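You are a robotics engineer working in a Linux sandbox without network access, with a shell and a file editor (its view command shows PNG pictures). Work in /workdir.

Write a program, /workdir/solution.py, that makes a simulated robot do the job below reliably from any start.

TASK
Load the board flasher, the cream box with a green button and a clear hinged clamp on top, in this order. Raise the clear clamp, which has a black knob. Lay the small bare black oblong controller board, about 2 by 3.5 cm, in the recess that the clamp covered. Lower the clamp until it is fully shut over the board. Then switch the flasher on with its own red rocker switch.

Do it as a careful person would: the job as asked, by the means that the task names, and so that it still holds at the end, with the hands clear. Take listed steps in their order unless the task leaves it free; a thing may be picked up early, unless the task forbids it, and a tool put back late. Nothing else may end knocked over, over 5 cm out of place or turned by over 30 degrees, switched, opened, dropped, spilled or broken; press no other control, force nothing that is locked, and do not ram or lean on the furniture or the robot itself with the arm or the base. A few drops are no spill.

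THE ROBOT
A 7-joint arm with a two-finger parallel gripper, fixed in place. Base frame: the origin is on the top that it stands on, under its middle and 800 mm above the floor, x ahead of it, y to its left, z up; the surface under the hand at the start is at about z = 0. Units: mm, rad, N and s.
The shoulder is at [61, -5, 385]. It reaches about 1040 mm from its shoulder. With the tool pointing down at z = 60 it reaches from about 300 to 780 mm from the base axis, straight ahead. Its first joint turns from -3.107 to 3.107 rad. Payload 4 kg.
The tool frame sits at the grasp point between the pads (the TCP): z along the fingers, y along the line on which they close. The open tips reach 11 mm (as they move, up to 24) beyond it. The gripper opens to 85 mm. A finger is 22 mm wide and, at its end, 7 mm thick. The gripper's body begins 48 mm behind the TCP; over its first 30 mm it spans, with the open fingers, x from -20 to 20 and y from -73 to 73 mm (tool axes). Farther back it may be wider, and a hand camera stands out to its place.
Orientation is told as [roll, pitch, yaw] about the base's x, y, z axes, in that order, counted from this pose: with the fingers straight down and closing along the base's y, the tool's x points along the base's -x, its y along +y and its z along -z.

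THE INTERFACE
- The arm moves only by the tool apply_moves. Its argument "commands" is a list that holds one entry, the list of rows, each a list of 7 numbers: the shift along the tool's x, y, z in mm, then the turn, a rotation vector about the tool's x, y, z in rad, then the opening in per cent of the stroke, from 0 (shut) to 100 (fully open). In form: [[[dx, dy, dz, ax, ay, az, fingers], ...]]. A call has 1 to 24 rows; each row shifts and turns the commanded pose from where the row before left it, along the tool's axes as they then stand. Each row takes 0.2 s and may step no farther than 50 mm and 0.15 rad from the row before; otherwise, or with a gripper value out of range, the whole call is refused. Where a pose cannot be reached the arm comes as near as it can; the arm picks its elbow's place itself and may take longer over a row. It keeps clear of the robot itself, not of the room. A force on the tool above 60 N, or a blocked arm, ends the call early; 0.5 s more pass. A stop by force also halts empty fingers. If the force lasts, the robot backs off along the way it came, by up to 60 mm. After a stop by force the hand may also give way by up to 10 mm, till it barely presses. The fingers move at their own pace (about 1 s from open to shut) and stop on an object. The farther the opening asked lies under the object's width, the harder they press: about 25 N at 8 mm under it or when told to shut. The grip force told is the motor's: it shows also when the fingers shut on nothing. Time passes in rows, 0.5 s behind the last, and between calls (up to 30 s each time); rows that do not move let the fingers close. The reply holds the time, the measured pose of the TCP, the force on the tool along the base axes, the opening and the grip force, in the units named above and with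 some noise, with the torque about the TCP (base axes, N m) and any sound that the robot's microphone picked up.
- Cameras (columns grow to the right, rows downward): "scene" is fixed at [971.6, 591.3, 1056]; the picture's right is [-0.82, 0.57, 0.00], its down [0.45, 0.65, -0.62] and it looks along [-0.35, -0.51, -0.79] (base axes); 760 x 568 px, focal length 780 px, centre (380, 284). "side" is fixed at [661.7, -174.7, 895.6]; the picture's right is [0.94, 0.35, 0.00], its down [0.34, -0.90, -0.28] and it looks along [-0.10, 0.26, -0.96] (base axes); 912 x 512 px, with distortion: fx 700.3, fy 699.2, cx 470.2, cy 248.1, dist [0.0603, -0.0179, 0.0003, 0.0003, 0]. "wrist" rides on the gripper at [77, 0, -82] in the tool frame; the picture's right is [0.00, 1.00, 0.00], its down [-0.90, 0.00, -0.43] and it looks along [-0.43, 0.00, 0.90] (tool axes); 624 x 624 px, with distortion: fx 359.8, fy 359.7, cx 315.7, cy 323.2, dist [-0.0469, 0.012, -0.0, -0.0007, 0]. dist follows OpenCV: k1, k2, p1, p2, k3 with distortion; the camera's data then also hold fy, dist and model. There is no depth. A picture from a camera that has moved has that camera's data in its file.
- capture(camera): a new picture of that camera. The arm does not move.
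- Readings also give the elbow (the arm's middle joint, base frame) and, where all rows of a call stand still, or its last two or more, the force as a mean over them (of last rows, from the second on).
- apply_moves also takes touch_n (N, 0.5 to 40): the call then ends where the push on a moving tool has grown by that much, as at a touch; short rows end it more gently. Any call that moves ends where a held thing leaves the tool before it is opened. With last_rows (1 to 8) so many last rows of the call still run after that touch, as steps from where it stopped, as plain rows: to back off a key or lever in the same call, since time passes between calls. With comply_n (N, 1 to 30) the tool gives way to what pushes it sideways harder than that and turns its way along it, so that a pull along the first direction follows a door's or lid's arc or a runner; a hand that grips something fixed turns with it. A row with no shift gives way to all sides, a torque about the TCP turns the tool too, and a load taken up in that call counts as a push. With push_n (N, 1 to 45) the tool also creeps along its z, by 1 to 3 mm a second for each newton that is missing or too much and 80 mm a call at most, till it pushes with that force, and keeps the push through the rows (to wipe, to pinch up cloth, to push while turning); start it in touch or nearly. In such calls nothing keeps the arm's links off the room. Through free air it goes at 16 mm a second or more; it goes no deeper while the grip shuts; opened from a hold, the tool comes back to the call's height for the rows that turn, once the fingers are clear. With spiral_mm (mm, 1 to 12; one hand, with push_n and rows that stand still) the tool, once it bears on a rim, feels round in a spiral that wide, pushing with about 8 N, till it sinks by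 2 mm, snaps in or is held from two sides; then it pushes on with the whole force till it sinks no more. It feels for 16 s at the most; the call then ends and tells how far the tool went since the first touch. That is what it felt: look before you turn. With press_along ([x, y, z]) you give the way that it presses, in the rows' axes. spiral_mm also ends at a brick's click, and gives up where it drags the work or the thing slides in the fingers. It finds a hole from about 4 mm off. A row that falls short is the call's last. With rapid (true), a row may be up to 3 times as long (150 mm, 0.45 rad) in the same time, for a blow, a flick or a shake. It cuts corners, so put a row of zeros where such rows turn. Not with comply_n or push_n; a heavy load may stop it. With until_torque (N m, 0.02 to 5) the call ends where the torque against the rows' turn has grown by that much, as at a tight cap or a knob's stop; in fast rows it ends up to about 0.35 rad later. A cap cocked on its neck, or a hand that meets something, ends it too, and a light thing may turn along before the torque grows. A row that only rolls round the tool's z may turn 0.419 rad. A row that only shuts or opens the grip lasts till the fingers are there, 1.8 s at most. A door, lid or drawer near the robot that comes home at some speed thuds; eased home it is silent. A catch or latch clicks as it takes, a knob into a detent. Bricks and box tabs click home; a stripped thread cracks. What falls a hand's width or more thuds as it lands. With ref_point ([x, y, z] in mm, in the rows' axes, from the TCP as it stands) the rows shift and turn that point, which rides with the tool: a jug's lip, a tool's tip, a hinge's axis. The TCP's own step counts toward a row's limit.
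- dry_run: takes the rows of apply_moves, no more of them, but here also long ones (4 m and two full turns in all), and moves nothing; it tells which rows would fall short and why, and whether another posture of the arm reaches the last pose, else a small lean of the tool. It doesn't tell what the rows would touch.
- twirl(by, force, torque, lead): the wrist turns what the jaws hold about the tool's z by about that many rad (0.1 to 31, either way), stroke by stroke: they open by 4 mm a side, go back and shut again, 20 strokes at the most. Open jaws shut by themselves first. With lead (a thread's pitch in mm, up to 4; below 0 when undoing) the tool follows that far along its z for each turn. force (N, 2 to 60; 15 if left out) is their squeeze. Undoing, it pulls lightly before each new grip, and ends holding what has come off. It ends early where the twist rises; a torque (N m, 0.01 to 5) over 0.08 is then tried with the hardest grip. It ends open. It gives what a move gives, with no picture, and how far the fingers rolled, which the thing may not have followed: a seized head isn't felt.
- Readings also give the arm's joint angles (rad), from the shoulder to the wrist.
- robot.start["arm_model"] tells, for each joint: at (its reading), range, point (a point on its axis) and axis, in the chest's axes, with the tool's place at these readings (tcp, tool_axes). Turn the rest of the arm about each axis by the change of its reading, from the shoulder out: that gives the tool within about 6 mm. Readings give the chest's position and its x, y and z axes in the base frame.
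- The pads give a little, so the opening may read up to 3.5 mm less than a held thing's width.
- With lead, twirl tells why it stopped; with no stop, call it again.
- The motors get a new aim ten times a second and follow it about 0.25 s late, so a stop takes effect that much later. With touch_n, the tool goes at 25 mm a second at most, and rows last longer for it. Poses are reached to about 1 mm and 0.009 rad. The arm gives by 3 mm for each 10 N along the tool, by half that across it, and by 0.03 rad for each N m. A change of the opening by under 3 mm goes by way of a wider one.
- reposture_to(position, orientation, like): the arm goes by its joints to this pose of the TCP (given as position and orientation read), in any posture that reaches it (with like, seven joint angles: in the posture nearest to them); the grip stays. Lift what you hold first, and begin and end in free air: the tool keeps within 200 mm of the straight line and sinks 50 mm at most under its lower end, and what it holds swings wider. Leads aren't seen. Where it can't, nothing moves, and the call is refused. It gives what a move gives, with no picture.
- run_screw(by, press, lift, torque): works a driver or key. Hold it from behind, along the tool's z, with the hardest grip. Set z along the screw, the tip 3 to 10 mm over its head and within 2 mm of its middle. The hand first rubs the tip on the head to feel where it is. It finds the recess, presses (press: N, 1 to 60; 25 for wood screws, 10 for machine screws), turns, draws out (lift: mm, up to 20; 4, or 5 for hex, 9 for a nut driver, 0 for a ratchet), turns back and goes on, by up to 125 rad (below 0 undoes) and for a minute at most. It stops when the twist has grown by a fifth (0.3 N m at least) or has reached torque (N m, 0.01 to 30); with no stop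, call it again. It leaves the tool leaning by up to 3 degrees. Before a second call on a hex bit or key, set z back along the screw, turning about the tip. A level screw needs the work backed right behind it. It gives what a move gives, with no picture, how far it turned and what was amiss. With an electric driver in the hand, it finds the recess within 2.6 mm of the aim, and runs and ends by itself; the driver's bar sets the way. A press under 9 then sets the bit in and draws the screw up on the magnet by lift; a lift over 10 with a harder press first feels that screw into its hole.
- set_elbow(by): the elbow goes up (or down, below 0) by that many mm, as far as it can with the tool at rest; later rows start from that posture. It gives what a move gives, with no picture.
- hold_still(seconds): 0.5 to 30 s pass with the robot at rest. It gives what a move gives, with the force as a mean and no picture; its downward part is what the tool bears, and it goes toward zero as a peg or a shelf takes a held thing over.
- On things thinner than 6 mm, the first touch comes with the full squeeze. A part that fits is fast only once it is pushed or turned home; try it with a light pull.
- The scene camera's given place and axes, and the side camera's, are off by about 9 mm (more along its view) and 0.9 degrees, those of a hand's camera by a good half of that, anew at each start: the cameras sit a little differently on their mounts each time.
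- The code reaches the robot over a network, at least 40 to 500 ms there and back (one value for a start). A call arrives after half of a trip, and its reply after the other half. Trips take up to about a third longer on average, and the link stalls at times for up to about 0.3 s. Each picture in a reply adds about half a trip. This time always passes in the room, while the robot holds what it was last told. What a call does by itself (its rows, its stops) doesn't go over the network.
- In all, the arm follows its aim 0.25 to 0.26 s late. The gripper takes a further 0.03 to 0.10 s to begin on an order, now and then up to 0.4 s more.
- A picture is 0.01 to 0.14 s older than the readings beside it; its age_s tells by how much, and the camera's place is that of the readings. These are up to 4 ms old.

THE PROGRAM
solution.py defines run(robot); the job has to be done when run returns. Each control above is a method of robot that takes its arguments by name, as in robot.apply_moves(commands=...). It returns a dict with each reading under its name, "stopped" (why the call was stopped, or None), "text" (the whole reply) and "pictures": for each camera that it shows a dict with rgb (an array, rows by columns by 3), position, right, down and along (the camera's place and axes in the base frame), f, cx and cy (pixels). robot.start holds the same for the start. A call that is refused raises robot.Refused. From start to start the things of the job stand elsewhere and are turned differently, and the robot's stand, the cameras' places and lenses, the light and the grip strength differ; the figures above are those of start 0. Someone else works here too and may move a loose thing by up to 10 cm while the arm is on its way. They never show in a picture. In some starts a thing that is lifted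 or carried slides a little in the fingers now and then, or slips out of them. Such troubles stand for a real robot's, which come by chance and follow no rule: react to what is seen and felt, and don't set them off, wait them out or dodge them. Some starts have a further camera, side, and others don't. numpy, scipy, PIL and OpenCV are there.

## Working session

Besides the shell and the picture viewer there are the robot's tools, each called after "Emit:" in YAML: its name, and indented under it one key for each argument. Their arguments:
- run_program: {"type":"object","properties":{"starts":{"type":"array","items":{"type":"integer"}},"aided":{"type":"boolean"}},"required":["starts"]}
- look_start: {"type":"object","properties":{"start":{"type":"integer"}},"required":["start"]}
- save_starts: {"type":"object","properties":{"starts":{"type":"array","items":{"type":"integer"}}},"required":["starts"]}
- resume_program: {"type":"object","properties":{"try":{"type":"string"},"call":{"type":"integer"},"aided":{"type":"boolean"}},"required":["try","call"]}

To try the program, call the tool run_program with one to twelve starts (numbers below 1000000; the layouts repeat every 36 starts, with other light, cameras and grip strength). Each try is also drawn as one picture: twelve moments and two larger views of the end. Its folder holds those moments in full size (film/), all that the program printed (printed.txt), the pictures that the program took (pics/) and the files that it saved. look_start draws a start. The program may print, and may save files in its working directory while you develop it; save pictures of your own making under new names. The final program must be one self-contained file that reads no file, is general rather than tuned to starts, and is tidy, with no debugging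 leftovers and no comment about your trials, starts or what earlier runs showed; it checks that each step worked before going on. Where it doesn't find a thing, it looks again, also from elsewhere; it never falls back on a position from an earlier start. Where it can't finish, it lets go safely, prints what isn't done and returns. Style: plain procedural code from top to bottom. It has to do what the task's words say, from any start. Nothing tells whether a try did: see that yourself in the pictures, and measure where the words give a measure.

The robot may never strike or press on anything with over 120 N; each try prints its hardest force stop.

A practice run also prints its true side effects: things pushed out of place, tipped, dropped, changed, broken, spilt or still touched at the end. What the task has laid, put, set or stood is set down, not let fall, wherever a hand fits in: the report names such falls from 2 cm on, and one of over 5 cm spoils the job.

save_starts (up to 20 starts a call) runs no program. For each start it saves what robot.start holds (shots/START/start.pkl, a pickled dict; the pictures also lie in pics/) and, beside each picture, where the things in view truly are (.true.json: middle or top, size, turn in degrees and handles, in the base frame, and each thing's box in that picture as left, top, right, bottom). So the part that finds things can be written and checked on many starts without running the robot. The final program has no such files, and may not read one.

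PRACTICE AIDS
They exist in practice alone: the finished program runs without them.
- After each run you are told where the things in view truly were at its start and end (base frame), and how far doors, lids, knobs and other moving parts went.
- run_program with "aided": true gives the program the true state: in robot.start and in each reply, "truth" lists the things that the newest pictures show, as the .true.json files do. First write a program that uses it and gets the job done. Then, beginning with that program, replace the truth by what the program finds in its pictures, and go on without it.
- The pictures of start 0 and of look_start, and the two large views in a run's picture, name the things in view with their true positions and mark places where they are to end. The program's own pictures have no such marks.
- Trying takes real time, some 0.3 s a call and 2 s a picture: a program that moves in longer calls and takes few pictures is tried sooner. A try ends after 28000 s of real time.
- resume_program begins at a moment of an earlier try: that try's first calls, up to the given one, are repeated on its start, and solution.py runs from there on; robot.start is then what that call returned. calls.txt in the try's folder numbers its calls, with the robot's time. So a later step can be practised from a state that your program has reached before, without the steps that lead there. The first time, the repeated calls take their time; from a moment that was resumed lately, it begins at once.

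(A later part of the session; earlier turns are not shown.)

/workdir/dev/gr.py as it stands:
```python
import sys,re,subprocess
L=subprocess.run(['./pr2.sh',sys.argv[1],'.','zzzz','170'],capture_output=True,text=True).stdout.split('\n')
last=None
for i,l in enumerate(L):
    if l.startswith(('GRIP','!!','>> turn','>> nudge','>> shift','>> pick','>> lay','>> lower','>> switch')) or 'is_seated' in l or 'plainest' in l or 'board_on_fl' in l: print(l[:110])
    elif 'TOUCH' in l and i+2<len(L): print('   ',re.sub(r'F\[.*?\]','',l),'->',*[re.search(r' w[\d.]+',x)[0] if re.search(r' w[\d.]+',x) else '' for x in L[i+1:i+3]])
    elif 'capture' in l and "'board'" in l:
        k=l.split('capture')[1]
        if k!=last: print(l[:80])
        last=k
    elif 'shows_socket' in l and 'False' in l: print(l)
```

```bash
cd /workdir; cat dev/gs.sh 2>/dev/null || cat gs.sh; ls; ls dev; ls runs
```

```text
for d in /workdir/runs/$1_*; do echo "== $(basename $d)"; python3 gr.py $(basename $d) | grep -v "^!! \(shift\|pick\|lay\|find\|turn\|nudge\)\|shows_so\|TOUCH\|put right\|low ok True\|>> lay" | sed "s/  */ /g; s/capture ('board',//; s/, \[[-0-9., ]*\])//; s/\.0\b//g" | cut -c1-90 | tr '\n' ';' | sed 's/GRIP/\nGRIP/g'; echo; done
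dev
pics
runs
shots
solution.py
start0
devwrap.py
e20.py
e21.py
e22.py
e23.py
e24.py
e25.py
e26.py
ed.py
gr.py
gs.sh
kin.py
lib0.py
lib1.py
lib2.py
m0.png
m1.png
m2.png
m21.npy
mk.sh
mont.py
p1_head.py
p2_see.py
p3_move.py
p4_main.py
pr.sh
pr2.sh
sets.pkl
sm.sh
t1.py
t10.py
t11.py
t12.py
t13.py
t14.py
t15.py
t16.py
t17.py
t18.py
t19.py
t2.py
t20.py
t21.py
t22.py
t23.py
t24.py
t25.py
t26.py
t27.py
t28.py
t3.py
t4.py
t5.py
t6.py
t7.py
t8.py
t9.py
truth.py
v1
v2
v3
vis0.py
x1.py
x2.py
x3.py
x4.py
x5.py
x6.py
x7.py
x8.py
z.png
z2.png
003_start26
004_start21
005_start24
006_start24
007_start26
008_start0
009_start0
010_start25
010_start3
010_start30
010_start5
011_start2
012_start25
012_start3
012_start30
012_start5
013_start1
013_start11
013_start17
013_start25
013_start30
013_start4
014_start16
014_start3
015_start12
016_start20
016_start3
016_start8
017_start4
018_start20
018_start3
018_start8
019_start39
019_start41
019_start43
019_start44
019_start50
019_start52
019_start53
019_start55
019_start57
019_start62
019_start65
019_start68
020_start21
020_start3
020_start8
```

```bash
cd /workdir/dev; cat p1_head.py p2_see.py
```

```text
"""Load the board flasher: raise the clamp, seat the controller board, shut the clamp, switch on.

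Lengths are in mm. A pose is a pair (position, rotation matrix) in the base frame.
Flasher frame: the origin is on the bench under the middle of the recess, Y points to the hinge, Z up.
Board frame: the origin is in the middle of its printed face, Y points to the USB socket, Z out of the face.
"""
import contextlib
import functools
import itertools

import cv2
import numpy as np
from scipy.ndimage import gaussian_filter, map_coordinates
from scipy.optimize import least_squares
from scipy.spatial.transform import Rotation

# The flasher, in its own frame.
TOP_Z = 45.3
RIM_Z = 48.3
CASE_MIDDLE = np.array([20.0, -5.0, 0.0])
BUTTON = np.array([55.0, -20.0, 50.0])
HINGE = np.array([0.0, 42.0, 56.3])
KNOB_FROM_HINGE = np.array([0.0, -71.0, 15.0])
KNOB_RADIUS = 7.0
CLAMP_OPEN = np.radians(105)
ROCKER_TOP = np.array([-23.5, -77.0, 31.0])
DISPLAY = np.array([28.0, -70.0, 22.0])
BODY_BOXES = [((-42, -72, -20), (82, 62, 44)), ((-36, -80, -20), (-11, -70, 39)), ((42, -32, 0), (68, -8, 56)),
              ((-28, 34, 0), (28, 50, 64))]
CLAMP_BOXES = [((-22, -83, -6), (22, 0, 6)), ((-10, -81, 0), (10, -61, 25)), ((-9, -51, -12), (9, -33, 0))]

# The board.
BOARD_WIDTH = 17.8
BOARD_LENGTH = 33.0
BOARD_THICKNESS = 1.6
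SOCKET_WIDTH = 8.8
ENTRY_TILT = 0.07
SEAT = np.array([0.0, 0.0, TOP_Z + BOARD_THICKNESS])

# The hand and the arm.
TIP = 23.2
FINGER_HALF_WIDTH = 11.0
FINGER_THICKNESS = 7.0
STROKE = 85.0
CAMERA_IN_TOOL = np.array([77.0, 0.0, -82.0])
CAMERA_TILT = 0.445
PITCHES = np.arange(-0.6, 0.33, 0.02)
DOWN = np.diag([-1.0, 1.0, -1.0])
EX, EY, EZ = np.eye(3)
ORIGIN = np.zeros(3), np.eye(3)

state = {}


class Setback(Exception):
    """A step did not work out."""


# ---------------------------------------------------------------- geometry

def turn(vector):
    return Rotation.from_rotvec(vector).as_matrix()


def turn_vector(matrix):
    return Rotation.from_matrix(matrix).as_rotvec()


def wrap(angle):
    return (angle + np.pi) % (2 * np.pi) - np.pi


def heading(vector):
    return np.arctan2(vector[1], vector[0])


def to_base(pose, points):
    return pose[0] + np.asarray(points, float) @ pose[1].T


def to_local(pose, points):
    return (np.asarray(points, float) - pose[0]) @ pose[1]


def compose(outer, inner):
    return to_base(outer, inner[0]), outer[1] @ inner[1]


def inverse(pose):
    return -pose[0] @ pose[1], pose[1].T


def turned(frame, yaw):
    return frame[0], frame[1] @ turn(yaw * EZ)


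def levelled(frame):
    return frame[0], turn(heading(frame[1][:, 0]) * EZ)


def grid(xs, ys, z):
    x, y = np.meshgrid(xs, ys)
    return np.stack([x, y, np.full(x.shape, float(z))], axis=-1)


def knob_point(angle):
    """The middle of the knob in the flasher's frame, with the clamp raised by that angle."""
    return HINGE + turn(-angle * EX) @ KNOB_FROM_HINGE


# ---------------------------------------------------------------- cameras

def make_view(picture, tool, opening):
    """A picture with its camera's data; the tool's pose is given for the wrist camera and None for a fixed one."""
    rgb = np.ascontiguousarray(picture["rgb"], dtype=np.uint8)
    axes = np.array([picture["right"], picture["down"], picture["along"]], float).T
    return {
        "rgb": rgb,
        "grey": cv2.cvtColor(rgb, cv2.COLOR_RGB2GRAY).astype(float),
        "white": rgb.min(axis=2).astype(float),
        "pose": (np.array(picture["position"], float), Rotation.from_matrix(axes).as_matrix()),
        "focal": np.array([picture["f"], picture.get("fy", picture["f"])], float),
        "centre": np.array([picture["cx"], picture["cy"]], float) - 0.5,
        "dist": np.array(picture.get("dist", np.zeros(5)), float),
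        "tool": tool,
        "opening": opening,
    }


def camera_pose(view, mount=None):
    """The camera's pose, corrected for the way the wrist camera sits on its mount."""
    if view["tool"] is None:
        return view["pose"]
    mount = state["mount"] if mount is None else mount
    position, axes = compose(view["pose"], (mount[:3], turn(mount[3:])))
    return position + state["camera_shift"], axes


def project(view, points):
    local = to_local(camera_pose(view), points)
    flat = np.clip(local[..., :2] / np.maximum(local[..., 2:], 1.0), -1.5, 1.5)
    x, y = flat[..., 0], flat[..., 1]
    k1, k2, p1, p2, k3 = view["dist"]
    r2 = x * x + y * y
    gain = 1 + r2 * (k1 + r2 * (k2 + r2 * k3))
    bent = np.stack([x * gain + 2 * p1 * x * y + p2 * (r2 + 2 * x * x),
                     y * gain + p1 * (r2 + 2 * y * y) + 2 * p2 * x * y], axis=-1)
    return bent * view["focal"] + view["centre"]


def sight_lines(view, pixels):
    """Unit vectors through these pixels, in the camera's axes."""
    bent = (np.asarray(pixels, float).reshape(-1, 1, 2) - view["centre"]) / view["focal"]
    flat = cv2.undistortPoints(bent, np.eye(3), view["dist"]).reshape(-1, 2)
    lines = np.c_[flat, np.ones(len(flat))]
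    return lines / np.linalg.norm(lines, axis=1, keepdims=True)


def on_level(view, pixels, z):
    origin, axes = camera_pose(view)
    lines = sight_lines(view, pixels) @ axes.T
    return origin + lines * ((z - origin[2]) / np.minimum(lines[:, 2:], -0.05))


def in_picture(view, pixels):
    height, width = view["grey"].shape
    return np.all((pixels > 1) & (pixels < [width - 2, height - 2]), axis=-1)


def behind_fingers(view, points):
    """Which of these points the fingers hide from the wrist camera."""
    rays = to_local(view["tool"], points) - CAMERA_IN_TOOL
    inner, tip = view["opening"] / 2, TIP - 12 * (view["opening"] / STROKE) ** 2
    hidden = np.zeros(len(points), bool)
    for x in np.linspace(-FINGER_HALF_WIDTH - 1, FINGER_HALF_WIDTH + 1, 9):
        share = (CAMERA_IN_TOOL[0] - x) / np.maximum(-rays[:, 0], 1.0)
        _, y, z = (CAMERA_IN_TOOL + share[:, None] * rays).T
        thickness = FINGER_THICKNESS + 1.5 + np.clip(-0.7 * z, 0, 15)
        hidden |= (share < 1.02) & (z < tip + 1.5) & (np.abs(y) > inner - 1.2) & (np.abs(y) < inner + thickness)
    return hidden


def sample(image, pixels):
    return map_coordinates(image, [pixels[..., 1], pixels[..., 0]], order=1, mode="nearest")


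def pixel_size(view, point):
    return np.linalg.norm(camera_pose(view)[0] - point) / view["focal"][0]


def ray_gaps(pair, mount):
    """For matched features of two views: by how many pixels the rays miss, and at what height they meet."""
    view_a, view_b, lines_a, lines_b = pair
    (origin_a, axes_a), (origin_b, axes_b) = camera_pose(view_a, mount), camera_pose(view_b, mount)
    a, b, base = lines_a @ axes_a.T, lines_b @ axes_b.T, origin_b - origin_a
    normal = np.cross(a, b)
    sine = np.linalg.norm(normal, axis=1) + 1e-9
    normal /= sine[:, None]
    range_a = np.sum(np.cross(base, b) * normal, axis=1) / sine
    range_b = np.sum(np.cross(base, a) * normal, axis=1) / sine
    return normal @ base / np.hypot(range_a, range_b) * view_a["focal"][0], origin_a[2] + a[:, 2] * range_a


def calibrate_mount(views):
    """Find how the wrist camera sits on its mount from the bench's texture in several views."""
    sift = cv2.SIFT_create(2000, contrastThreshold=0.015, enable_precise_upscale=True)
    for view in views:
        if "features" not in view:
            points, descriptors = sift.detectAndCompute(view["grey"].astype(np.uint8), None)
            view["features"] = sight_lines(view, [p.pt for p in points]), descriptors
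    pairs = []
    for view_a, view_b in itertools.combinations(views, 2):
        (lines_a, marks_a), (lines_b, marks_b) = view_a["features"], view_b["features"]
        matches = [(m.queryIdx, m.trainIdx) for m, runner_up in cv2.BFMatcher().knnMatch(marks_a, marks_b, k=2)
                   if m.distance < 0.75 * runner_up.distance]
        if len(matches) < 20:
            continue
        a, b = np.array(matches).T
        gaps, heights = ray_gaps((view_a, view_b, lines_a[a], lines_b[b]), state["mount"])
        likely = np.flatnonzero((np.abs(gaps) < 30) & (np.abs(heights - 20) < 80))
        if len(likely) >= 20:
            likely = likely[::len(likely) // 250 + 1]
            pairs.append((view_a, view_b, lines_a[a[likely]], lines_b[b[likely]]))
    if len(pairs) < 3:
        return False
    mount = state["mount"]
    for tolerance in (5.0, 1.0, 0.3):
        fit = least_squares(lambda m: np.concatenate([ray_gaps(pair, m)[0] for pair in pairs]), mount,
                            loss="cauchy", f_scale=tolerance, x_scale=[1, 1, 1, 0.003, 0.003, 0.003])
        mount = fit.x
    if np.median(np.abs(fit.fun)) > 0.6:
        return False
    state["mount"] = mount
    state["camera_shift"] = np.mean([to_base(view["tool"], CAMERA_IN_TOOL) - view["pose"][0] for view in views], axis=0)
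    return True


# ---------------------------------------------------------------- seeing the flasher

def spot_flasher(view):
    """Rough pose of the cream top around a green button as (score, pose); the score is 0 if none shows."""
    red, green, blue = np.moveaxis(cv2.GaussianBlur(view["rgb"], (0, 0), 0.8).astype(float), 2, 0)
    greenish = (green > 1.22 * red + 5) & (green > 1.08 * blue + 5)
    count, _, stats, middles = cv2.connectedComponentsWithStats(greenish.astype(np.uint8))
    points = grid(np.arange(-56, 97, 8), np.arange(-86, 77, 8), TOP_Z).reshape(-1, 3)
    outside = np.max(np.abs(points[:, :2] - CASE_MIDDLE[:2]) - [60, 65], axis=1)
    under_clamp = (np.abs(points[:, 0]) < 26) & (np.abs(points[:, 1] - 5) < 50)
    on_top = (outside < -2) & ~under_clamp & (np.linalg.norm(points - BUTTON, axis=1) > 15)
    ring = np.array([17 * turn(a * EZ) @ EX for a in np.arange(0, 6.28, 0.4)]) - [0, 0, 5]
    best = 0.0, None
    for blob in range(1, count):
        button = on_level(view, middles[blob], BUTTON[2])[0]
        area = stats[blob, cv2.CC_STAT_AREA] * pixel_size(view, button) ** 2
        cream = np.median(sample(view["white"], project(view, button + ring)))
        if not 90 < area < 1100 or cream < 1.25 * np.median(view["white"]):
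            continue
        for yaw in np.radians(np.arange(0, 360, 3)):
            pose = button - turn(yaw * EZ) @ BUTTON, turn(yaw * EZ)
            pixels = project(view, to_base(pose, points))
            seen = in_picture(view, pixels)
            if np.mean(seen[on_top]) < 0.4 or not np.any(seen & (outside > 2)):
                continue
            bright = np.clip((sample(view["white"], pixels) / cream - 0.6) / 0.25, 0, 1)
            score = bright[seen & on_top].mean() - bright[seen & (outside > 2)].mean()
            if score > best[0]:
                best = score, pose
    return best


def walls(x0, x1, y0, y1, top, foot, inset, darker, facing=1):
    """Points along the four walls of an upright block (or, with facing -1, of a hollow).

    A row holds x, y, the way the wall faces (x, y), the heights of its top and its foot, and
    +1 or -1 as the picture gets darker or brighter that way. A foot of nan gives no contrast.
    """
    rows = []
    for x in np.arange(x0 + inset, x1 - inset + 0.1, (x1 - x0 - 2 * inset) / 11):
        rows += [(x, y0, 0, -facing), (x, y1, 0, facing)]
    for y in np.arange(y0 + inset, y1 - inset + 0.1, (y1 - y0 - 2 * inset) / 11):
        rows += [(x0, y, -facing, 0), (x1, y, facing, 0)]
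    return np.array([row + (top, foot, darker) for row in rows])


def case_walls():
    case = walls(-39.1, 79.05, -68.85, 59.15, TOP_Z - 0.7, np.nan, 8, 1)
    case[case[:, 3] == -1, 5] = TOP_Z - 1.5
    return np.vstack([case, walls(45.4, 64.9, -28.7, -11.1, BUTTON[2] - 0.5, TOP_Z, 3, -1)])


def nest_walls():
    frame = walls(-17.45, 17.45, -24.95, 25.0, RIM_Z, TOP_Z, 2, -1)
    frame[(frame[:, 3] == 1) & (np.abs(frame[:, 0]) < 9.5), 1] += 0.5
    return np.vstack([frame, walls(-9.5, 9.5, -17.1, 17.7, RIM_Z, TOP_Z, 2, -1, facing=-1)])


def find_edges(view, pose, model, reach):
    """Look across each wall's outline for the step in whiteness; gives model points, pixels and directions."""
    facing = np.c_[model[:, 2:4], np.zeros(len(model))]
    points = model[:, [0, 1, 4]]
    shows = np.sum((to_local(pose, camera_pose(view)[0]) - points) * facing, axis=1) > 0
    points[shows, 2] = model[shows, 5]
    usable = np.isfinite(points[:, 2])
    points, facing, darker = points[usable], facing[usable], model[usable, 6]
    pixels = project(view, to_base(pose, points))
    along = project(view, to_base(pose, points + np.cross(EZ, facing))) - pixels
    along /= np.linalg.norm(along, axis=1, keepdims=True)
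    across = along[:, ::-1] * [1, -1]
    across *= np.sign(np.sum(across * (project(view, to_base(pose, points + facing)) - pixels), axis=1))[:, None]
    span = reach / pixel_size(view, pose[0] + TOP_Z * EZ) + 1.5
    steps = np.arange(-span, span, 0.1)
    line = pixels[:, None] + across[:, None] * steps[:, None]
    profile = np.mean([sample(view["white"], line + along[:, None] * k) for k in (-1.5, -0.5, 0.5, 1.5)], axis=0)
    slope = -darker[:, None] * gaussian_filter(profile, (0, 6), order=(0, 1), mode="nearest") * 10
    peak = slope.argmax(axis=1)
    shown = in_picture(view, pixels) & ~behind_fingers(view, to_base(pose, points))
    good = shown & (slope.max(axis=1) > 8) & (peak > 5) & (peak < len(steps) - 6)
    return points[good], (pixels + across * steps[peak, None])[good], across[good], max(24, shown.sum())


def fit_flasher(views, pose, model, reaches):
    """Refine the flasher's pose on its edges. Gives the pose and the share of the edges that agree."""
    height_weight = 0.3 if len(views) > 2 else 100.0

    def posed(x):
        return x[:3], turn(x[3] * EZ)

    def misses(x):
        gaps = [np.sum((project(view, to_base(posed(x), points)) - pixels) * across, axis=1)
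                for view, (points, pixels, across, _) in zip(views, edges)]
        return np.concatenate(gaps + [(x[:3] - pose[0]) * [0.02, 0.02, height_weight]])

    x = np.r_[pose[0], heading(pose[1][:, 0])]
    for reach in reaches:
        edges = [find_edges(view, posed(x), model, reach) for view in views]
        x = least_squares(misses, x, loss="cauchy", f_scale=0.4 * reach, x_scale=[1, 1, 1, 0.02]).x
    return posed(x), np.sum(np.abs(misses(x)[:-3]) < 1.2) / sum(edge[3] for edge in edges)


def clamp_angle(views, flasher):
    """The clamp's angle: where on its arc the knob shows as a dark disc in all views."""
    angles = np.radians(np.arange(-3, 109, 0.5))
    knobs = to_base(flasher, [knob_point(angle) for angle in angles])
    circle = np.array([[np.cos(a), np.sin(a), 0] for a in np.arange(0, 6.28, 0.26)])
    scores = np.zeros(len(angles))
    for view in views:
        shade = np.log(view["grey"] + 15)
        rim = circle @ camera_pose(view)[1].T
        inner, outer = (np.mean([sample(shade, project(view, knobs[:, None] + r * rim)) for r in radii], axis=(0, 2))
                        for radii in ((2, 4, 5, 6), (7.5, 8.5, 9.5)))
        scores += (outer - inner) / len(views)
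    return angles[scores.argmax()], scores.max()


def display_is_lit(view, flasher):
    """The display on the front shows green letters once the flasher is on."""
    points = DISPLAY + grid(np.arange(-26, 26, 0.4), np.arange(-9, 9, 0.4), 0)[..., [0, 2, 1]]
    pixels = project(view, to_base(flasher, points))
    red, green, blue = (sample(layer.astype(float), pixels) for layer in np.moveaxis(view["rgb"], 2, 0))
    return np.mean((green > 1.15 * red + 12) & (green > 1.05 * blue + 5)) > 0.05


# ---------------------------------------------------------------- seeing the board

@functools.cache
def board_layers(blur):
    """Maps of the white print and of the gold pads on the board's face, at ten cells a mm."""
    x, y = np.meshgrid(np.arange(-14, 14.01, 0.1), np.arange(-22, 22.01, 0.1))
    white = np.zeros(x.shape)
    for half_width, y0, y1, shade in ((3.0, 1.3, 6.3, 1.0), (2.9, -6.5, 0.8, 0.8),
                                      (5.0, -9.3, -6.7, 0.85), (4.25, -11.9, -9.3, 0.8)):
        white[(np.abs(x) < half_width) & (y > y0) & (y <= y1)] = shade
    white[np.hypot(x, y - 3.8) < 1.1] = 0
    gold = np.zeros(x.shape)
    pads = [(side * 3, row) for side in (-1, 1) for row in range(12)] + [(column, 0) for column in range(-2, 3)]
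    for column, row in pads:
        distance = np.hypot(x - 2.54 * column, y + 14.9 - 2.54 * row)
        gold[distance < 0.95] = np.where(distance[distance < 0.95] < 0.45, 0.3, 1)
    return gaussian_filter(white, 10 * blur), gaussian_filter(gold, 10 * blur)


def board_print(points, blur):
    """How much white print and how much gold pad the board's face shows at these points."""
    return [sample(layer, 10 * (points[..., :2] + [14, 22])) for layer in board_layers(round(blur, 1))]


def off_socket(points):
    """The USB socket is left out: it stands above the face and its shine changes."""
    return (np.abs(points[..., 0]) > 6.0) | (points[..., 1] < 7.0)


def spot_boards(view, z, middle, radius, count):
    """The most board-like places on a level near a point, best first, as (score, pose)."""
    size = pixel_size(view, np.r_[middle[:2], z])
    step = np.clip(size, 0.8, 1.2)
    offsets = np.arange(-radius, radius, step)
    places = grid(middle[0] + offsets, middle[1] + offsets, z)
    pixels = project(view, places).astype(np.float32)
    shade = np.sqrt(view["rgb"].max(axis=2).astype(np.float32))
    shade = cv2.GaussianBlur(shade, (0, 0), 0.5 * step / size)
    flat = cv2.remap(shade, pixels[..., 0], pixels[..., 1], cv2.INTER_LINEAR, borderMode=cv2.BORDER_REPLICATE)
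    half = int(21.6 / step)
    patch = grid(np.arange(-half, half + 1) * step, np.arange(-half, half + 1) * step, 0)
    yaws = np.radians(np.arange(0, 360, 7.5))
    local = np.array([patch @ turn(yaw * EZ) for yaw in yaws])
    white, gold = board_print(local, 0.8)
    outside = np.max(np.abs(local[..., :2]) - [BOARD_WIDTH / 2, BOARD_LENGTH / 2], axis=-1)
    looks = (np.sqrt(white + 0.35 * gold + 0.6 * np.clip(outside / 1.6 + 0.5, 0, 1) + 0.05)).astype(np.float32)
    masks = ((outside < 2) & off_socket(local)).astype(np.float32)
    scores = np.array([cv2.matchTemplate(flat, look, cv2.TM_CCOEFF_NORMED, mask=mask)
                       for look, mask in zip(looks, masks)])
    scores[~np.isfinite(scores) | (scores > 1)] = 0
    best = scores.max(axis=0) * in_picture(view, pixels)[half:-half, half:-half]
    found = []
    for _ in range(count):
        row, column = np.unravel_index(best.argmax(), best.shape)
        yaw = yaws[scores[:, row, column].argmax()]
        found.append((best[row, column], (places[row + half, column + half], turn(yaw * EZ))))
        cv2.circle(best, (int(column), int(row)), half, 0, -1)
    return found


def fit_board(views, pose, slack):
    """Refine the board's pose on its print and pads. Gives the pose and how alike they look (0 to 1).

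    The slack tells how far (mm) its height and how far (rad) its tilt may be off the given pose.
    """
    def posed(x):
        return compose(pose, (x[:3], turn(x[3:])))

    def prepared(blur):
        spacing = max(0.4, blur)
        face = grid(np.arange(-8.4, 8.5, spacing), np.arange(-16, 14.5, spacing), 0).reshape(-1, 3)
        layers = []
        for view in views:
            points = face[off_socket(face) & ~behind_fingers(view, to_base(pose, face))]
            size = pixel_size(view, pose[0])
            white, gold = board_print(points, np.hypot(blur, 0.75 * size))
            lights = np.exp(-((points[:, 1:2] - [-16, -8, 0, 8]) / 8) ** 2)
            basis = np.linalg.qr(np.c_[white[:, None] * lights, gold[:, None] * lights[:, ::3], lights])[0]
            layers.append((view, points, gaussian_filter(view["grey"], blur / size), basis))
        return layers

    def unexplained(x, layers):
        parts = []
        for view, points, image, basis in layers:
            seen = sample(image, project(view, to_base(posed(x), points)))
            seen = (seen - seen.mean() + 1e-3) / (seen.std() + 1e-3)
            parts.append(seen - basis @ (basis.T @ seen))
        return np.concatenate(parts)

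    def misses(x, layers):
        return np.r_[unexplained(x, layers), x[2] / slack[0], x[3:5] / slack[1]]

    coarse, fine = prepared(0.7), prepared(0.0)
    guesses = [np.array([x, y, 0, 0, 0, yaw]) for x in np.arange(-2, 2.1) for y in np.arange(-4, 4.1)
               for yaw in (-0.06, 0, 0.06)]
    best = min(guesses, key=lambda x: np.sum(unexplained(x, coarse) ** 2))
    for layers in (coarse, fine):
        best += least_squares(lambda x: misses(best + x, layers), np.zeros(6), max_nfev=20,
                              x_scale=[1, 1, 1, 0.05, 0.05, 0.05]).x
    return posed(best), 1 - np.mean(unexplained(best, fine) ** 2)


def shows_socket(view, board):
    """Face up, the board shows its grey socket; face down it is black there."""
    def shade(xs, ys, z):
        return np.median(sample(view["grey"], project(view, to_base(board, grid(xs, ys, z)))))

    socket = shade(np.arange(-3, 3.1, 0.5), np.arange(11, 16.1, 0.5), 3)
    black = shade([-5.5, -5, -4.5, 4.5, 5, 5.5], np.arange(-5, 1, 0.5), 0)
    white = shade(np.arange(-3, 3.1, 0.5), np.arange(-11, -7, 0.5), 0)
    return socket - black > 0.12 * (white - black)


def roughness(view, spot, board):
    """How much strong edges show round that spot; the board's own do not count."""
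    if "edges" not in view:
        shade = np.log(view["rgb"].astype(float) + 20)
        slopes = [gaussian_filter(shade, (2, 2, 0), order=order) for order in ((1, 0, 0), (0, 1, 0))]
        view["edges"] = np.sum(np.square(slopes), axis=(0, 3))
    square = grid(np.arange(-36, 37, 2), np.arange(-36, 37, 2), 0).reshape(-1, 3)
    points = spot + square[np.linalg.norm(square, axis=1) < 37]
    points = points[np.any(np.abs(to_local(board, points)[:, :2]) > [15, 23], axis=1)]
    pixels = project(view, points)
    unseen = behind_fingers(view, points) | ~in_picture(view, pixels)
    return np.mean(np.where(unseen, 0.1, sample(view["edges"], pixels)) ** 2)
```

```bash
cd /workdir/dev; cat p3_move.py; cat x7.py; cat devwrap.py; cat mk.sh
```

```text
# ---------------------------------------------------------------- moving

def begin(robot):
    model = robot.start["arm_model"]
    joints = np.array(model["point"], float)
    state.update(robot=robot, reply=robot.start, mount=np.zeros(6), camera_shift=np.zeros(3), opening=STROKE,
                 flasher=None, clamp=0.0, board=None, home=None, picked_at=None, tried=[])
    state["command"] = tool_pose()
    state["shoulder"] = np.array(robot.start["chest position"]) + joints[1]
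    state["wrist_to_tcp"] = np.linalg.norm(joints[5] - model["tcp"])
    state["span"] = np.linalg.norm(joints[3] - joints[1]) + np.linalg.norm(joints[5] - joints[3]) - 9


def tool_pose():
    reply = state["reply"]
    return np.array(reply["position"], float), Rotation.from_euler("xyz", reply["orientation"]).as_matrix() @ DOWN


def grip_width():
    return state["reply"]["grip_width"]


def shifted(pose, shift):
    return pose[0] + shift, pose[1]


def placed(point, axes, tool_point):
    """The tool pose with these axes that brings a point of the tool to the given one."""
    return point - axes @ tool_point, axes


def in_reach(pose):
    return np.linalg.norm(pose[0] - state["wrist_to_tcp"] * pose[1][:, 2] - state["shoulder"]) < state["span"]


def azimuth(point):
    return heading(point - state["shoulder"])


def twist_of(pose):
    """How far the wrist is wound in this pose: 0 with the camera on the side away from the robot."""
    return wrap(yaw_and_lean(pose[1])[0] - np.pi - azimuth(pose[0]))


def move(poses, opening=None, step=40.0, rest=1, **options):
    """Go through these tool poses in straight lines. Gives why the move was stopped, or None."""
    if opening is not None:
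        state["opening"] = opening
    fingers = float(np.clip(100 * state["opening"] / STROKE, 0, 100))
    position, axes = state["command"]
    rows = []
    for goal, goal_axes in poses:
        spin = turn_vector(axes.T @ goal_axes)
        count = int(max(1, np.ceil(np.linalg.norm(goal - position) / step), np.ceil(np.linalg.norm(spin) / 0.13)))
        for _ in range(count):
            rows.append([*map(float, (goal - position) @ axes / count), *map(float, spin / count), fingers])
            axes = axes @ turn(spin / count)
        position = goal
    rows += [[0.0] * 6 + [fingers]] * rest
    for first in range(0, len(rows), 24):
        state["reply"] = state["robot"].apply_moves(commands=[rows[first:first + 24]], **options)
        stopped = state["reply"]["stopped"] or ("out of reach" in state["reply"]["text"] and "the arm fell short")
        if stopped:
            state["command"] = tool_pose()
            return stopped
    state["command"] = position, axes
    return None


def glide(poses, opening=None, step=40.0, **options):
    """A move that is expected to meet nothing."""
    stopped = move(poses, opening, step, **options)
    if stopped:
        raise Setback(stopped)


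def sneak(pose):
    """A slow move among things, which ends at once if it meets one."""
    glide([pose], step=8.0, rest=2, touch_n=8)


def feel(shift, newtons):
    """Creep along this shift until the tool is pushed back. Tells whether it was."""
    return bool(move([shifted(state["command"], shift)], step=1.5, rest=0, touch_n=newtons))


def rise(height):
    glide([shifted(state["command"], height * EZ)], step=20.0)


def set_fingers(opening):
    move([], opening, rest=3)


def leaning(yaw, lean):
    """Tool axes for a yaw (0: camera towards -x) and a lean given as a level rotation vector."""
    return turn(lean) @ turn(yaw * EZ) @ DOWN


def yaw_and_lean(axes):
    pivot = np.cross(-EZ, axes[:, 2])
    lean = pivot * np.arcsin(np.linalg.norm(pivot)) / max(np.linalg.norm(pivot), 1e-9)
    return heading((turn(-lean) @ axes @ DOWN)[:, 0]), lean


def outward_lean(point, angle):
    return angle * turn(azimuth(point) * EZ) @ -EY


def hand_pose(frame, point, tool_point, pitch, roll):
    """The tool pose that brings a point of the tool to a point of the frame.

    The fingers close along the frame's X, with the camera on its -Y side. Pitch leans the hand to +Y, roll to +X.
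    """
    axes = frame[1] @ turn(roll * EY) @ turn(-pitch * EX) @ leaning(np.pi / 2, np.zeros(3))
    return placed(to_base(frame, point), axes, tool_point)


def choose_lean(plan, pitches, wanted, roll_weight=3.0, rolls=np.arange(-0.6, 0.61, 0.02)):
    """The (pitch, roll) nearest the wanted pitch for which the planned pose is in reach."""
    for pitch, roll in sorted(itertools.product(pitches, rolls),
                              key=lambda lean: np.hypot(lean[0] - wanted, roll_weight * lean[1])):
        if in_reach(plan(pitch, roll)):
            return pitch, roll
    raise Setback("the place is out of reach")


@functools.cache
def hand_outline(opening):
    """Points on the fingers, their links, the gripper's body and the camera, in the tool frame."""
    half = opening / 2
    depths, xs, ys = np.transpose([(-110, 42, 42), (-85, 32, 52 + 0.4 * half), (-65, 20, 64 + 0.2 * half),
                                   (-28, 15, half + 30), (0, 11, half + 9), (TIP, 11, half + 8)])
    spread = np.linspace(-1, 1, 9)
    hand = [grid(np.interp(z, depths, xs) * spread, np.interp(z, depths, ys) * spread, z)
            for z in np.linspace(-110, TIP, 18)]
    camera = [CAMERA_IN_TOOL + grid(24 * spread, 26 * spread, z) for z in (-10, 0, 10)]
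    return np.reshape(hand + camera, (-1, 3))


def clear_of_flasher(pose, opening):
    """Whether the hand keeps off the case, the rocker, the green button and the clamp in this pose."""
    def inside(points, boxes):
        return any(np.any(np.all((low < points) & (points < high), axis=1)) for low, high in boxes)

    hand = to_local(state["flasher"], to_base(pose, hand_outline(round(opening))))
    return not inside(hand, BODY_BOXES) and not inside(to_local((HINGE, turn(-state["clamp"] * EX)), hand), CLAMP_BOXES)


def fits(pose, opening):
    return in_reach(pose) and clear_of_flasher(pose, opening)


def route(start, goal, low):
    """The corners of the way between two points. A low way to or from the recess keeps round the raised clamp."""
    if low:
        near, far = sorted(to_local(state["flasher"], [start, goal])[:, :2], key=np.linalg.norm)
        if np.linalg.norm(near) < 60 < np.linalg.norm(far) and far[1] > 0:
            return np.array([start, to_base(state["flasher"], [np.sign(far[0]) * 110, -10, 0]), goal])
    return np.array([start, goal])


def clear_height():
    """How high the hand passes over everything. It keeps no higher than needed, as a lamp hangs over the bench."""
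    return 175.0 if state["clamp"] > 0.05 else 130.0


def least_height(point, low):
    """How high the hand has to cross at that point: over everything, or just over the bench and the flasher's case."""
    if low:
        return np.interp(np.linalg.norm(to_local(state["flasher"], point)[:2] - CASE_MIDDLE[:2]), [140, 200], [100, 62])
    return clear_height()


def crossing(goal, low):
    """Poses from above the hand to above the goal, turning the way the wrist allows and leaning as the reach needs."""
    start, start_axes = state["command"]
    start_lean, goal_lean = yaw_and_lean(start_axes)[1], yaw_and_lean(goal[1])[1]
    joints = state["reply"]["joint angles"]
    wound = joints[6] + joints[4] * np.cos(joints[5])
    start_twist, goal_twist = wound + wrap(twist_of(state["command"]) - wound), twist_of(goal)
    corners = route(start, goal[0], low)
    along = np.r_[0, np.cumsum(np.linalg.norm(np.diff(corners[:, :2], axis=0), axis=1) + 1e-6)]
    count = int(max(1, np.ceil(abs(goal_twist - start_twist) / 0.115), np.ceil(along[-1] / 35)))
    poses = []
    for share in np.linspace(0, 1, count + 1):
        position = np.array([np.interp(share * along[-1], along, values) for values in corners.T])
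        position[2] = max(position[2], least_height(position, low))
        yaw = np.pi + azimuth(position) + start_twist + share * (goal_twist - start_twist)
        lean = start_lean + share * (goal_lean - start_lean)
        for extra in np.arange(0, 0.6, 0.02):
            pose = position, leaning(yaw, lean + outward_lean(position, extra))
            if in_reach(pose):
                break
        poses.append(pose)
    return poses


def travel(goal, opening=None, low=False):
    """Rise, cross to above the goal and go down to it. The low way is taken only if it keeps off the flasher."""
    low = low and all(clear_of_flasher(pose, grip_width() if opening is None else opening) for pose in crossing(goal, low))
    glide(crossing(goal, low) + [goal], opening, rest=2)
    line_up(TIP * EZ, 1.1)


def line_up(point, tolerance):
    """The arm settles a little off each aim, so aim anew until this point of the tool is where it was sent."""
    goal = state["command"]
    for attempt in range(30):
        now = tool_pose()
        miss = to_base(now, point) - to_base(goal, point)
        spin = turn_vector(now[1] @ goal[1].T)
        across = abs(miss @ goal[1][:, 1]) + abs(spin[2]) * BOARD_LENGTH / 2
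        if max(across, 0.5 * np.linalg.norm(miss)) < tolerance + 0.01 * attempt:
            return
        state["command"] = placed(to_base(goal, point) + 0.65 * miss, turn(0.5 * spin) @ goal[1], point)
        glide([goal], rest=2)


def straighten_arm():
    """Bring the arm to its plain posture, high over the bench, with the elbow up and the wrist unwound."""
    rise(max(0.0, 280 - state["command"][0][2]))
    bearing = float(azimuth(state["command"][0]))
    place = state["shoulder"] * [1, 1, 0] + turn(bearing * EZ) @ [500, 0, 300]
    state["reply"] = state["robot"].reposture_to(position=place.tolist(), orientation=[0, 0, wrap(bearing + np.pi)],
                                                 like=[bearing, 0.5, 0, 1.6, 0, 1.0, 0])
    state["command"] = tool_pose()


def capture(camera="wrist"):
    picture = state["robot"].capture(camera=camera)["pictures"][camera]
    return make_view(picture, tool_pose() if camera == "wrist" else None, grip_width())


def look_at(target, distance, twist=0.0, lean=CAMERA_TILT):
    """A wrist picture of the target. At twist 0 the camera rides on the side away from the robot."""
    sight = np.array([-np.sin(CAMERA_TILT), 0, np.cos(CAMERA_TILT)])
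    for angle in np.arange(lean, 1.0, 0.02):
        axes = leaning(np.pi + azimuth(target) + twist, outward_lean(target, angle))
        pose = placed(target, axes, CAMERA_IN_TOOL + distance * sight)
        if in_reach(pose):
            break
    travel(pose, None if state["picked_at"] else STROKE)
    return capture()



class _Dropped(Exception): pass
def lay_board(gripped):
    goal = entry_pose(gripped, 25)[0]
    poses = crossing(goal, True)
    _p("GRIP low ok", all(clear_of_flasher(p, 40) for p in poses))
    near = [i for i in range(len(poses) - 1) if np.linalg.norm(to_local(state["flasher"], poses[i][0])[:2] - CASE_MIDDLE[:2]) < 105]
    i = _rng.choice(near) if near else 0
    glide(poses[:i + 1], rest=0)
    move([poses[i + 1]], 13)
    _p("GRIP dropped at", to_local(state["flasher"], poses[i][0]))
    raise _Dropped
def run(robot):
    global _rng
    begin(robot); _rng = np.random.default_rng(int(robot.start["position"][0] * 10))
    persist(raise_clamp)
    for k in range(5):
        try:
            for attempt in range(12):
                try: seat_board(attempt)
                except Setback: let_go()
            _p("GRIP gave up"); return
        except _Dropped:
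            state["picked_at"], state["board"] = None, np.r_[tool_pose()[0][:2], 7.0]; let_go()


import pickle as _pk, time as _tm
np.set_printoptions(precision=2,suppress=True,linewidth=160)
def show(po): return 'None' if po is None else f"{np.round(po[0],2)} rpy {np.round(Rotation.from_matrix(po[1]).as_euler('xyz',degrees=True),1)}"
_out=open('log.txt','w')
def _p(*a): print(*a,file=_out,flush=True)
_snap={}
class _Spy:
    def __init__(s,r): s.r=r;s.start=r.start;s.Refused=r.Refused;s.n=0;s.log=[]
    def __getattr__(s,k):
        def f(**a):
            r=getattr(s.r,k)(**a);s.n+=1
            s.log.append((s.n,k,a,{x:y for x,y in r.items() if x!='pictures'}));_snap[s.n]={x:y for x,y in state.items() if x not in('robot','reply')}
            if 'position' in r:
                extra=[l for l in r['text'].split('\n') if l.split(':')[0] not in ('t','position','orientation','contact_force','grip_width','gripper_force','joint angles','elbow','chest position','chest axes','ft_torque','mean force','mean torque',"joints allow a turn about the tool's z of") and l!=r['stopped']]
                _p(f"   #{s.n} t{r['t']} {r['position']} {r['orientation']} F{r.get('mean force',r['contact_force'])} w{r['grip_width']} q{np.round(r['joint angles'],2)}",r['stopped'] or '',*extra)
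            elif 'truth' in r:
                _p(f'   #{s.n} {k}',*[(t['name'].split()[-1],*[t[x] for x in ('now','top','yaw','tilt') if x in t],*([t['centre'],t['foot_top_z']] if t['name']=='controller board' else [])) for t in r['truth'] if t['name'] in('flasher clamp','controller board','flasher switch','flasher nest')])
            else: _p(f'   #{s.n} {k}',r['text'][:300].replace('\n',' | '))
            return r
        return f
def _fmt(x):
    if isinstance(x,tuple) and len(x)==2 and getattr(x[1],'shape',0)==(3,3): return show(x)
    if isinstance(x,(tuple,list)): return '('+' '.join(map(_fmt,x))+')'
    if isinstance(x,(float,np.floating)): return f'{x:.3f}'
    return str(x)
def _wrap(name,enter=False):
    f=globals().get(name)
    if f is None: return
    def g(*a,**k):
        if enter: _p('>>',name)
        try: r=f(*a,**k)
        except Setback as e:
            _p('!!',name,e);raise
        if not enter and r is not None: _p(' =',name,_fmt(r))
        if name=='line_up' and a[1]<0.5: _p(' = lined up',show(compose(inverse(state['command']),tool_pose())))
        return r
    globals()[name]=g
for _n in 'spot_flasher fit_flasher clamp_angle spot_boards fit_board calibrate_mount seat_pitch board_in_hand board_on_flasher is_seated line_up display_is_lit shows_socket'.split(): _wrap(_n)
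for _n in 'find_flasher find_board swing_clamp pick_board lay_board switch_on let_go raise_clamp lower_clamp shift_board nudge_board turn_over seat_board'.split(): _wrap(_n,True)
_run=run
def run(robot):
    spy=_Spy(robot)
    try:_run(spy)
    finally:
        _p('mount',state.get('mount'),'cpu',_tm.process_time());_pk.dump((spy.log,state.get('mount')),open('log.pkl','wb'));_pk.dump(_snap,open('snap.pkl','wb'))
#!/bin/bash
cd /workdir/dev; cat p1_head.py p2_see.py p3_move.py p4_main.py $EXTRA > ../solution.py; [ "$1" = clean ] || cat devwrap.py >> ../solution.py; python3 -m py_compile ../solution.py && rm -rf ../__pycache__
```

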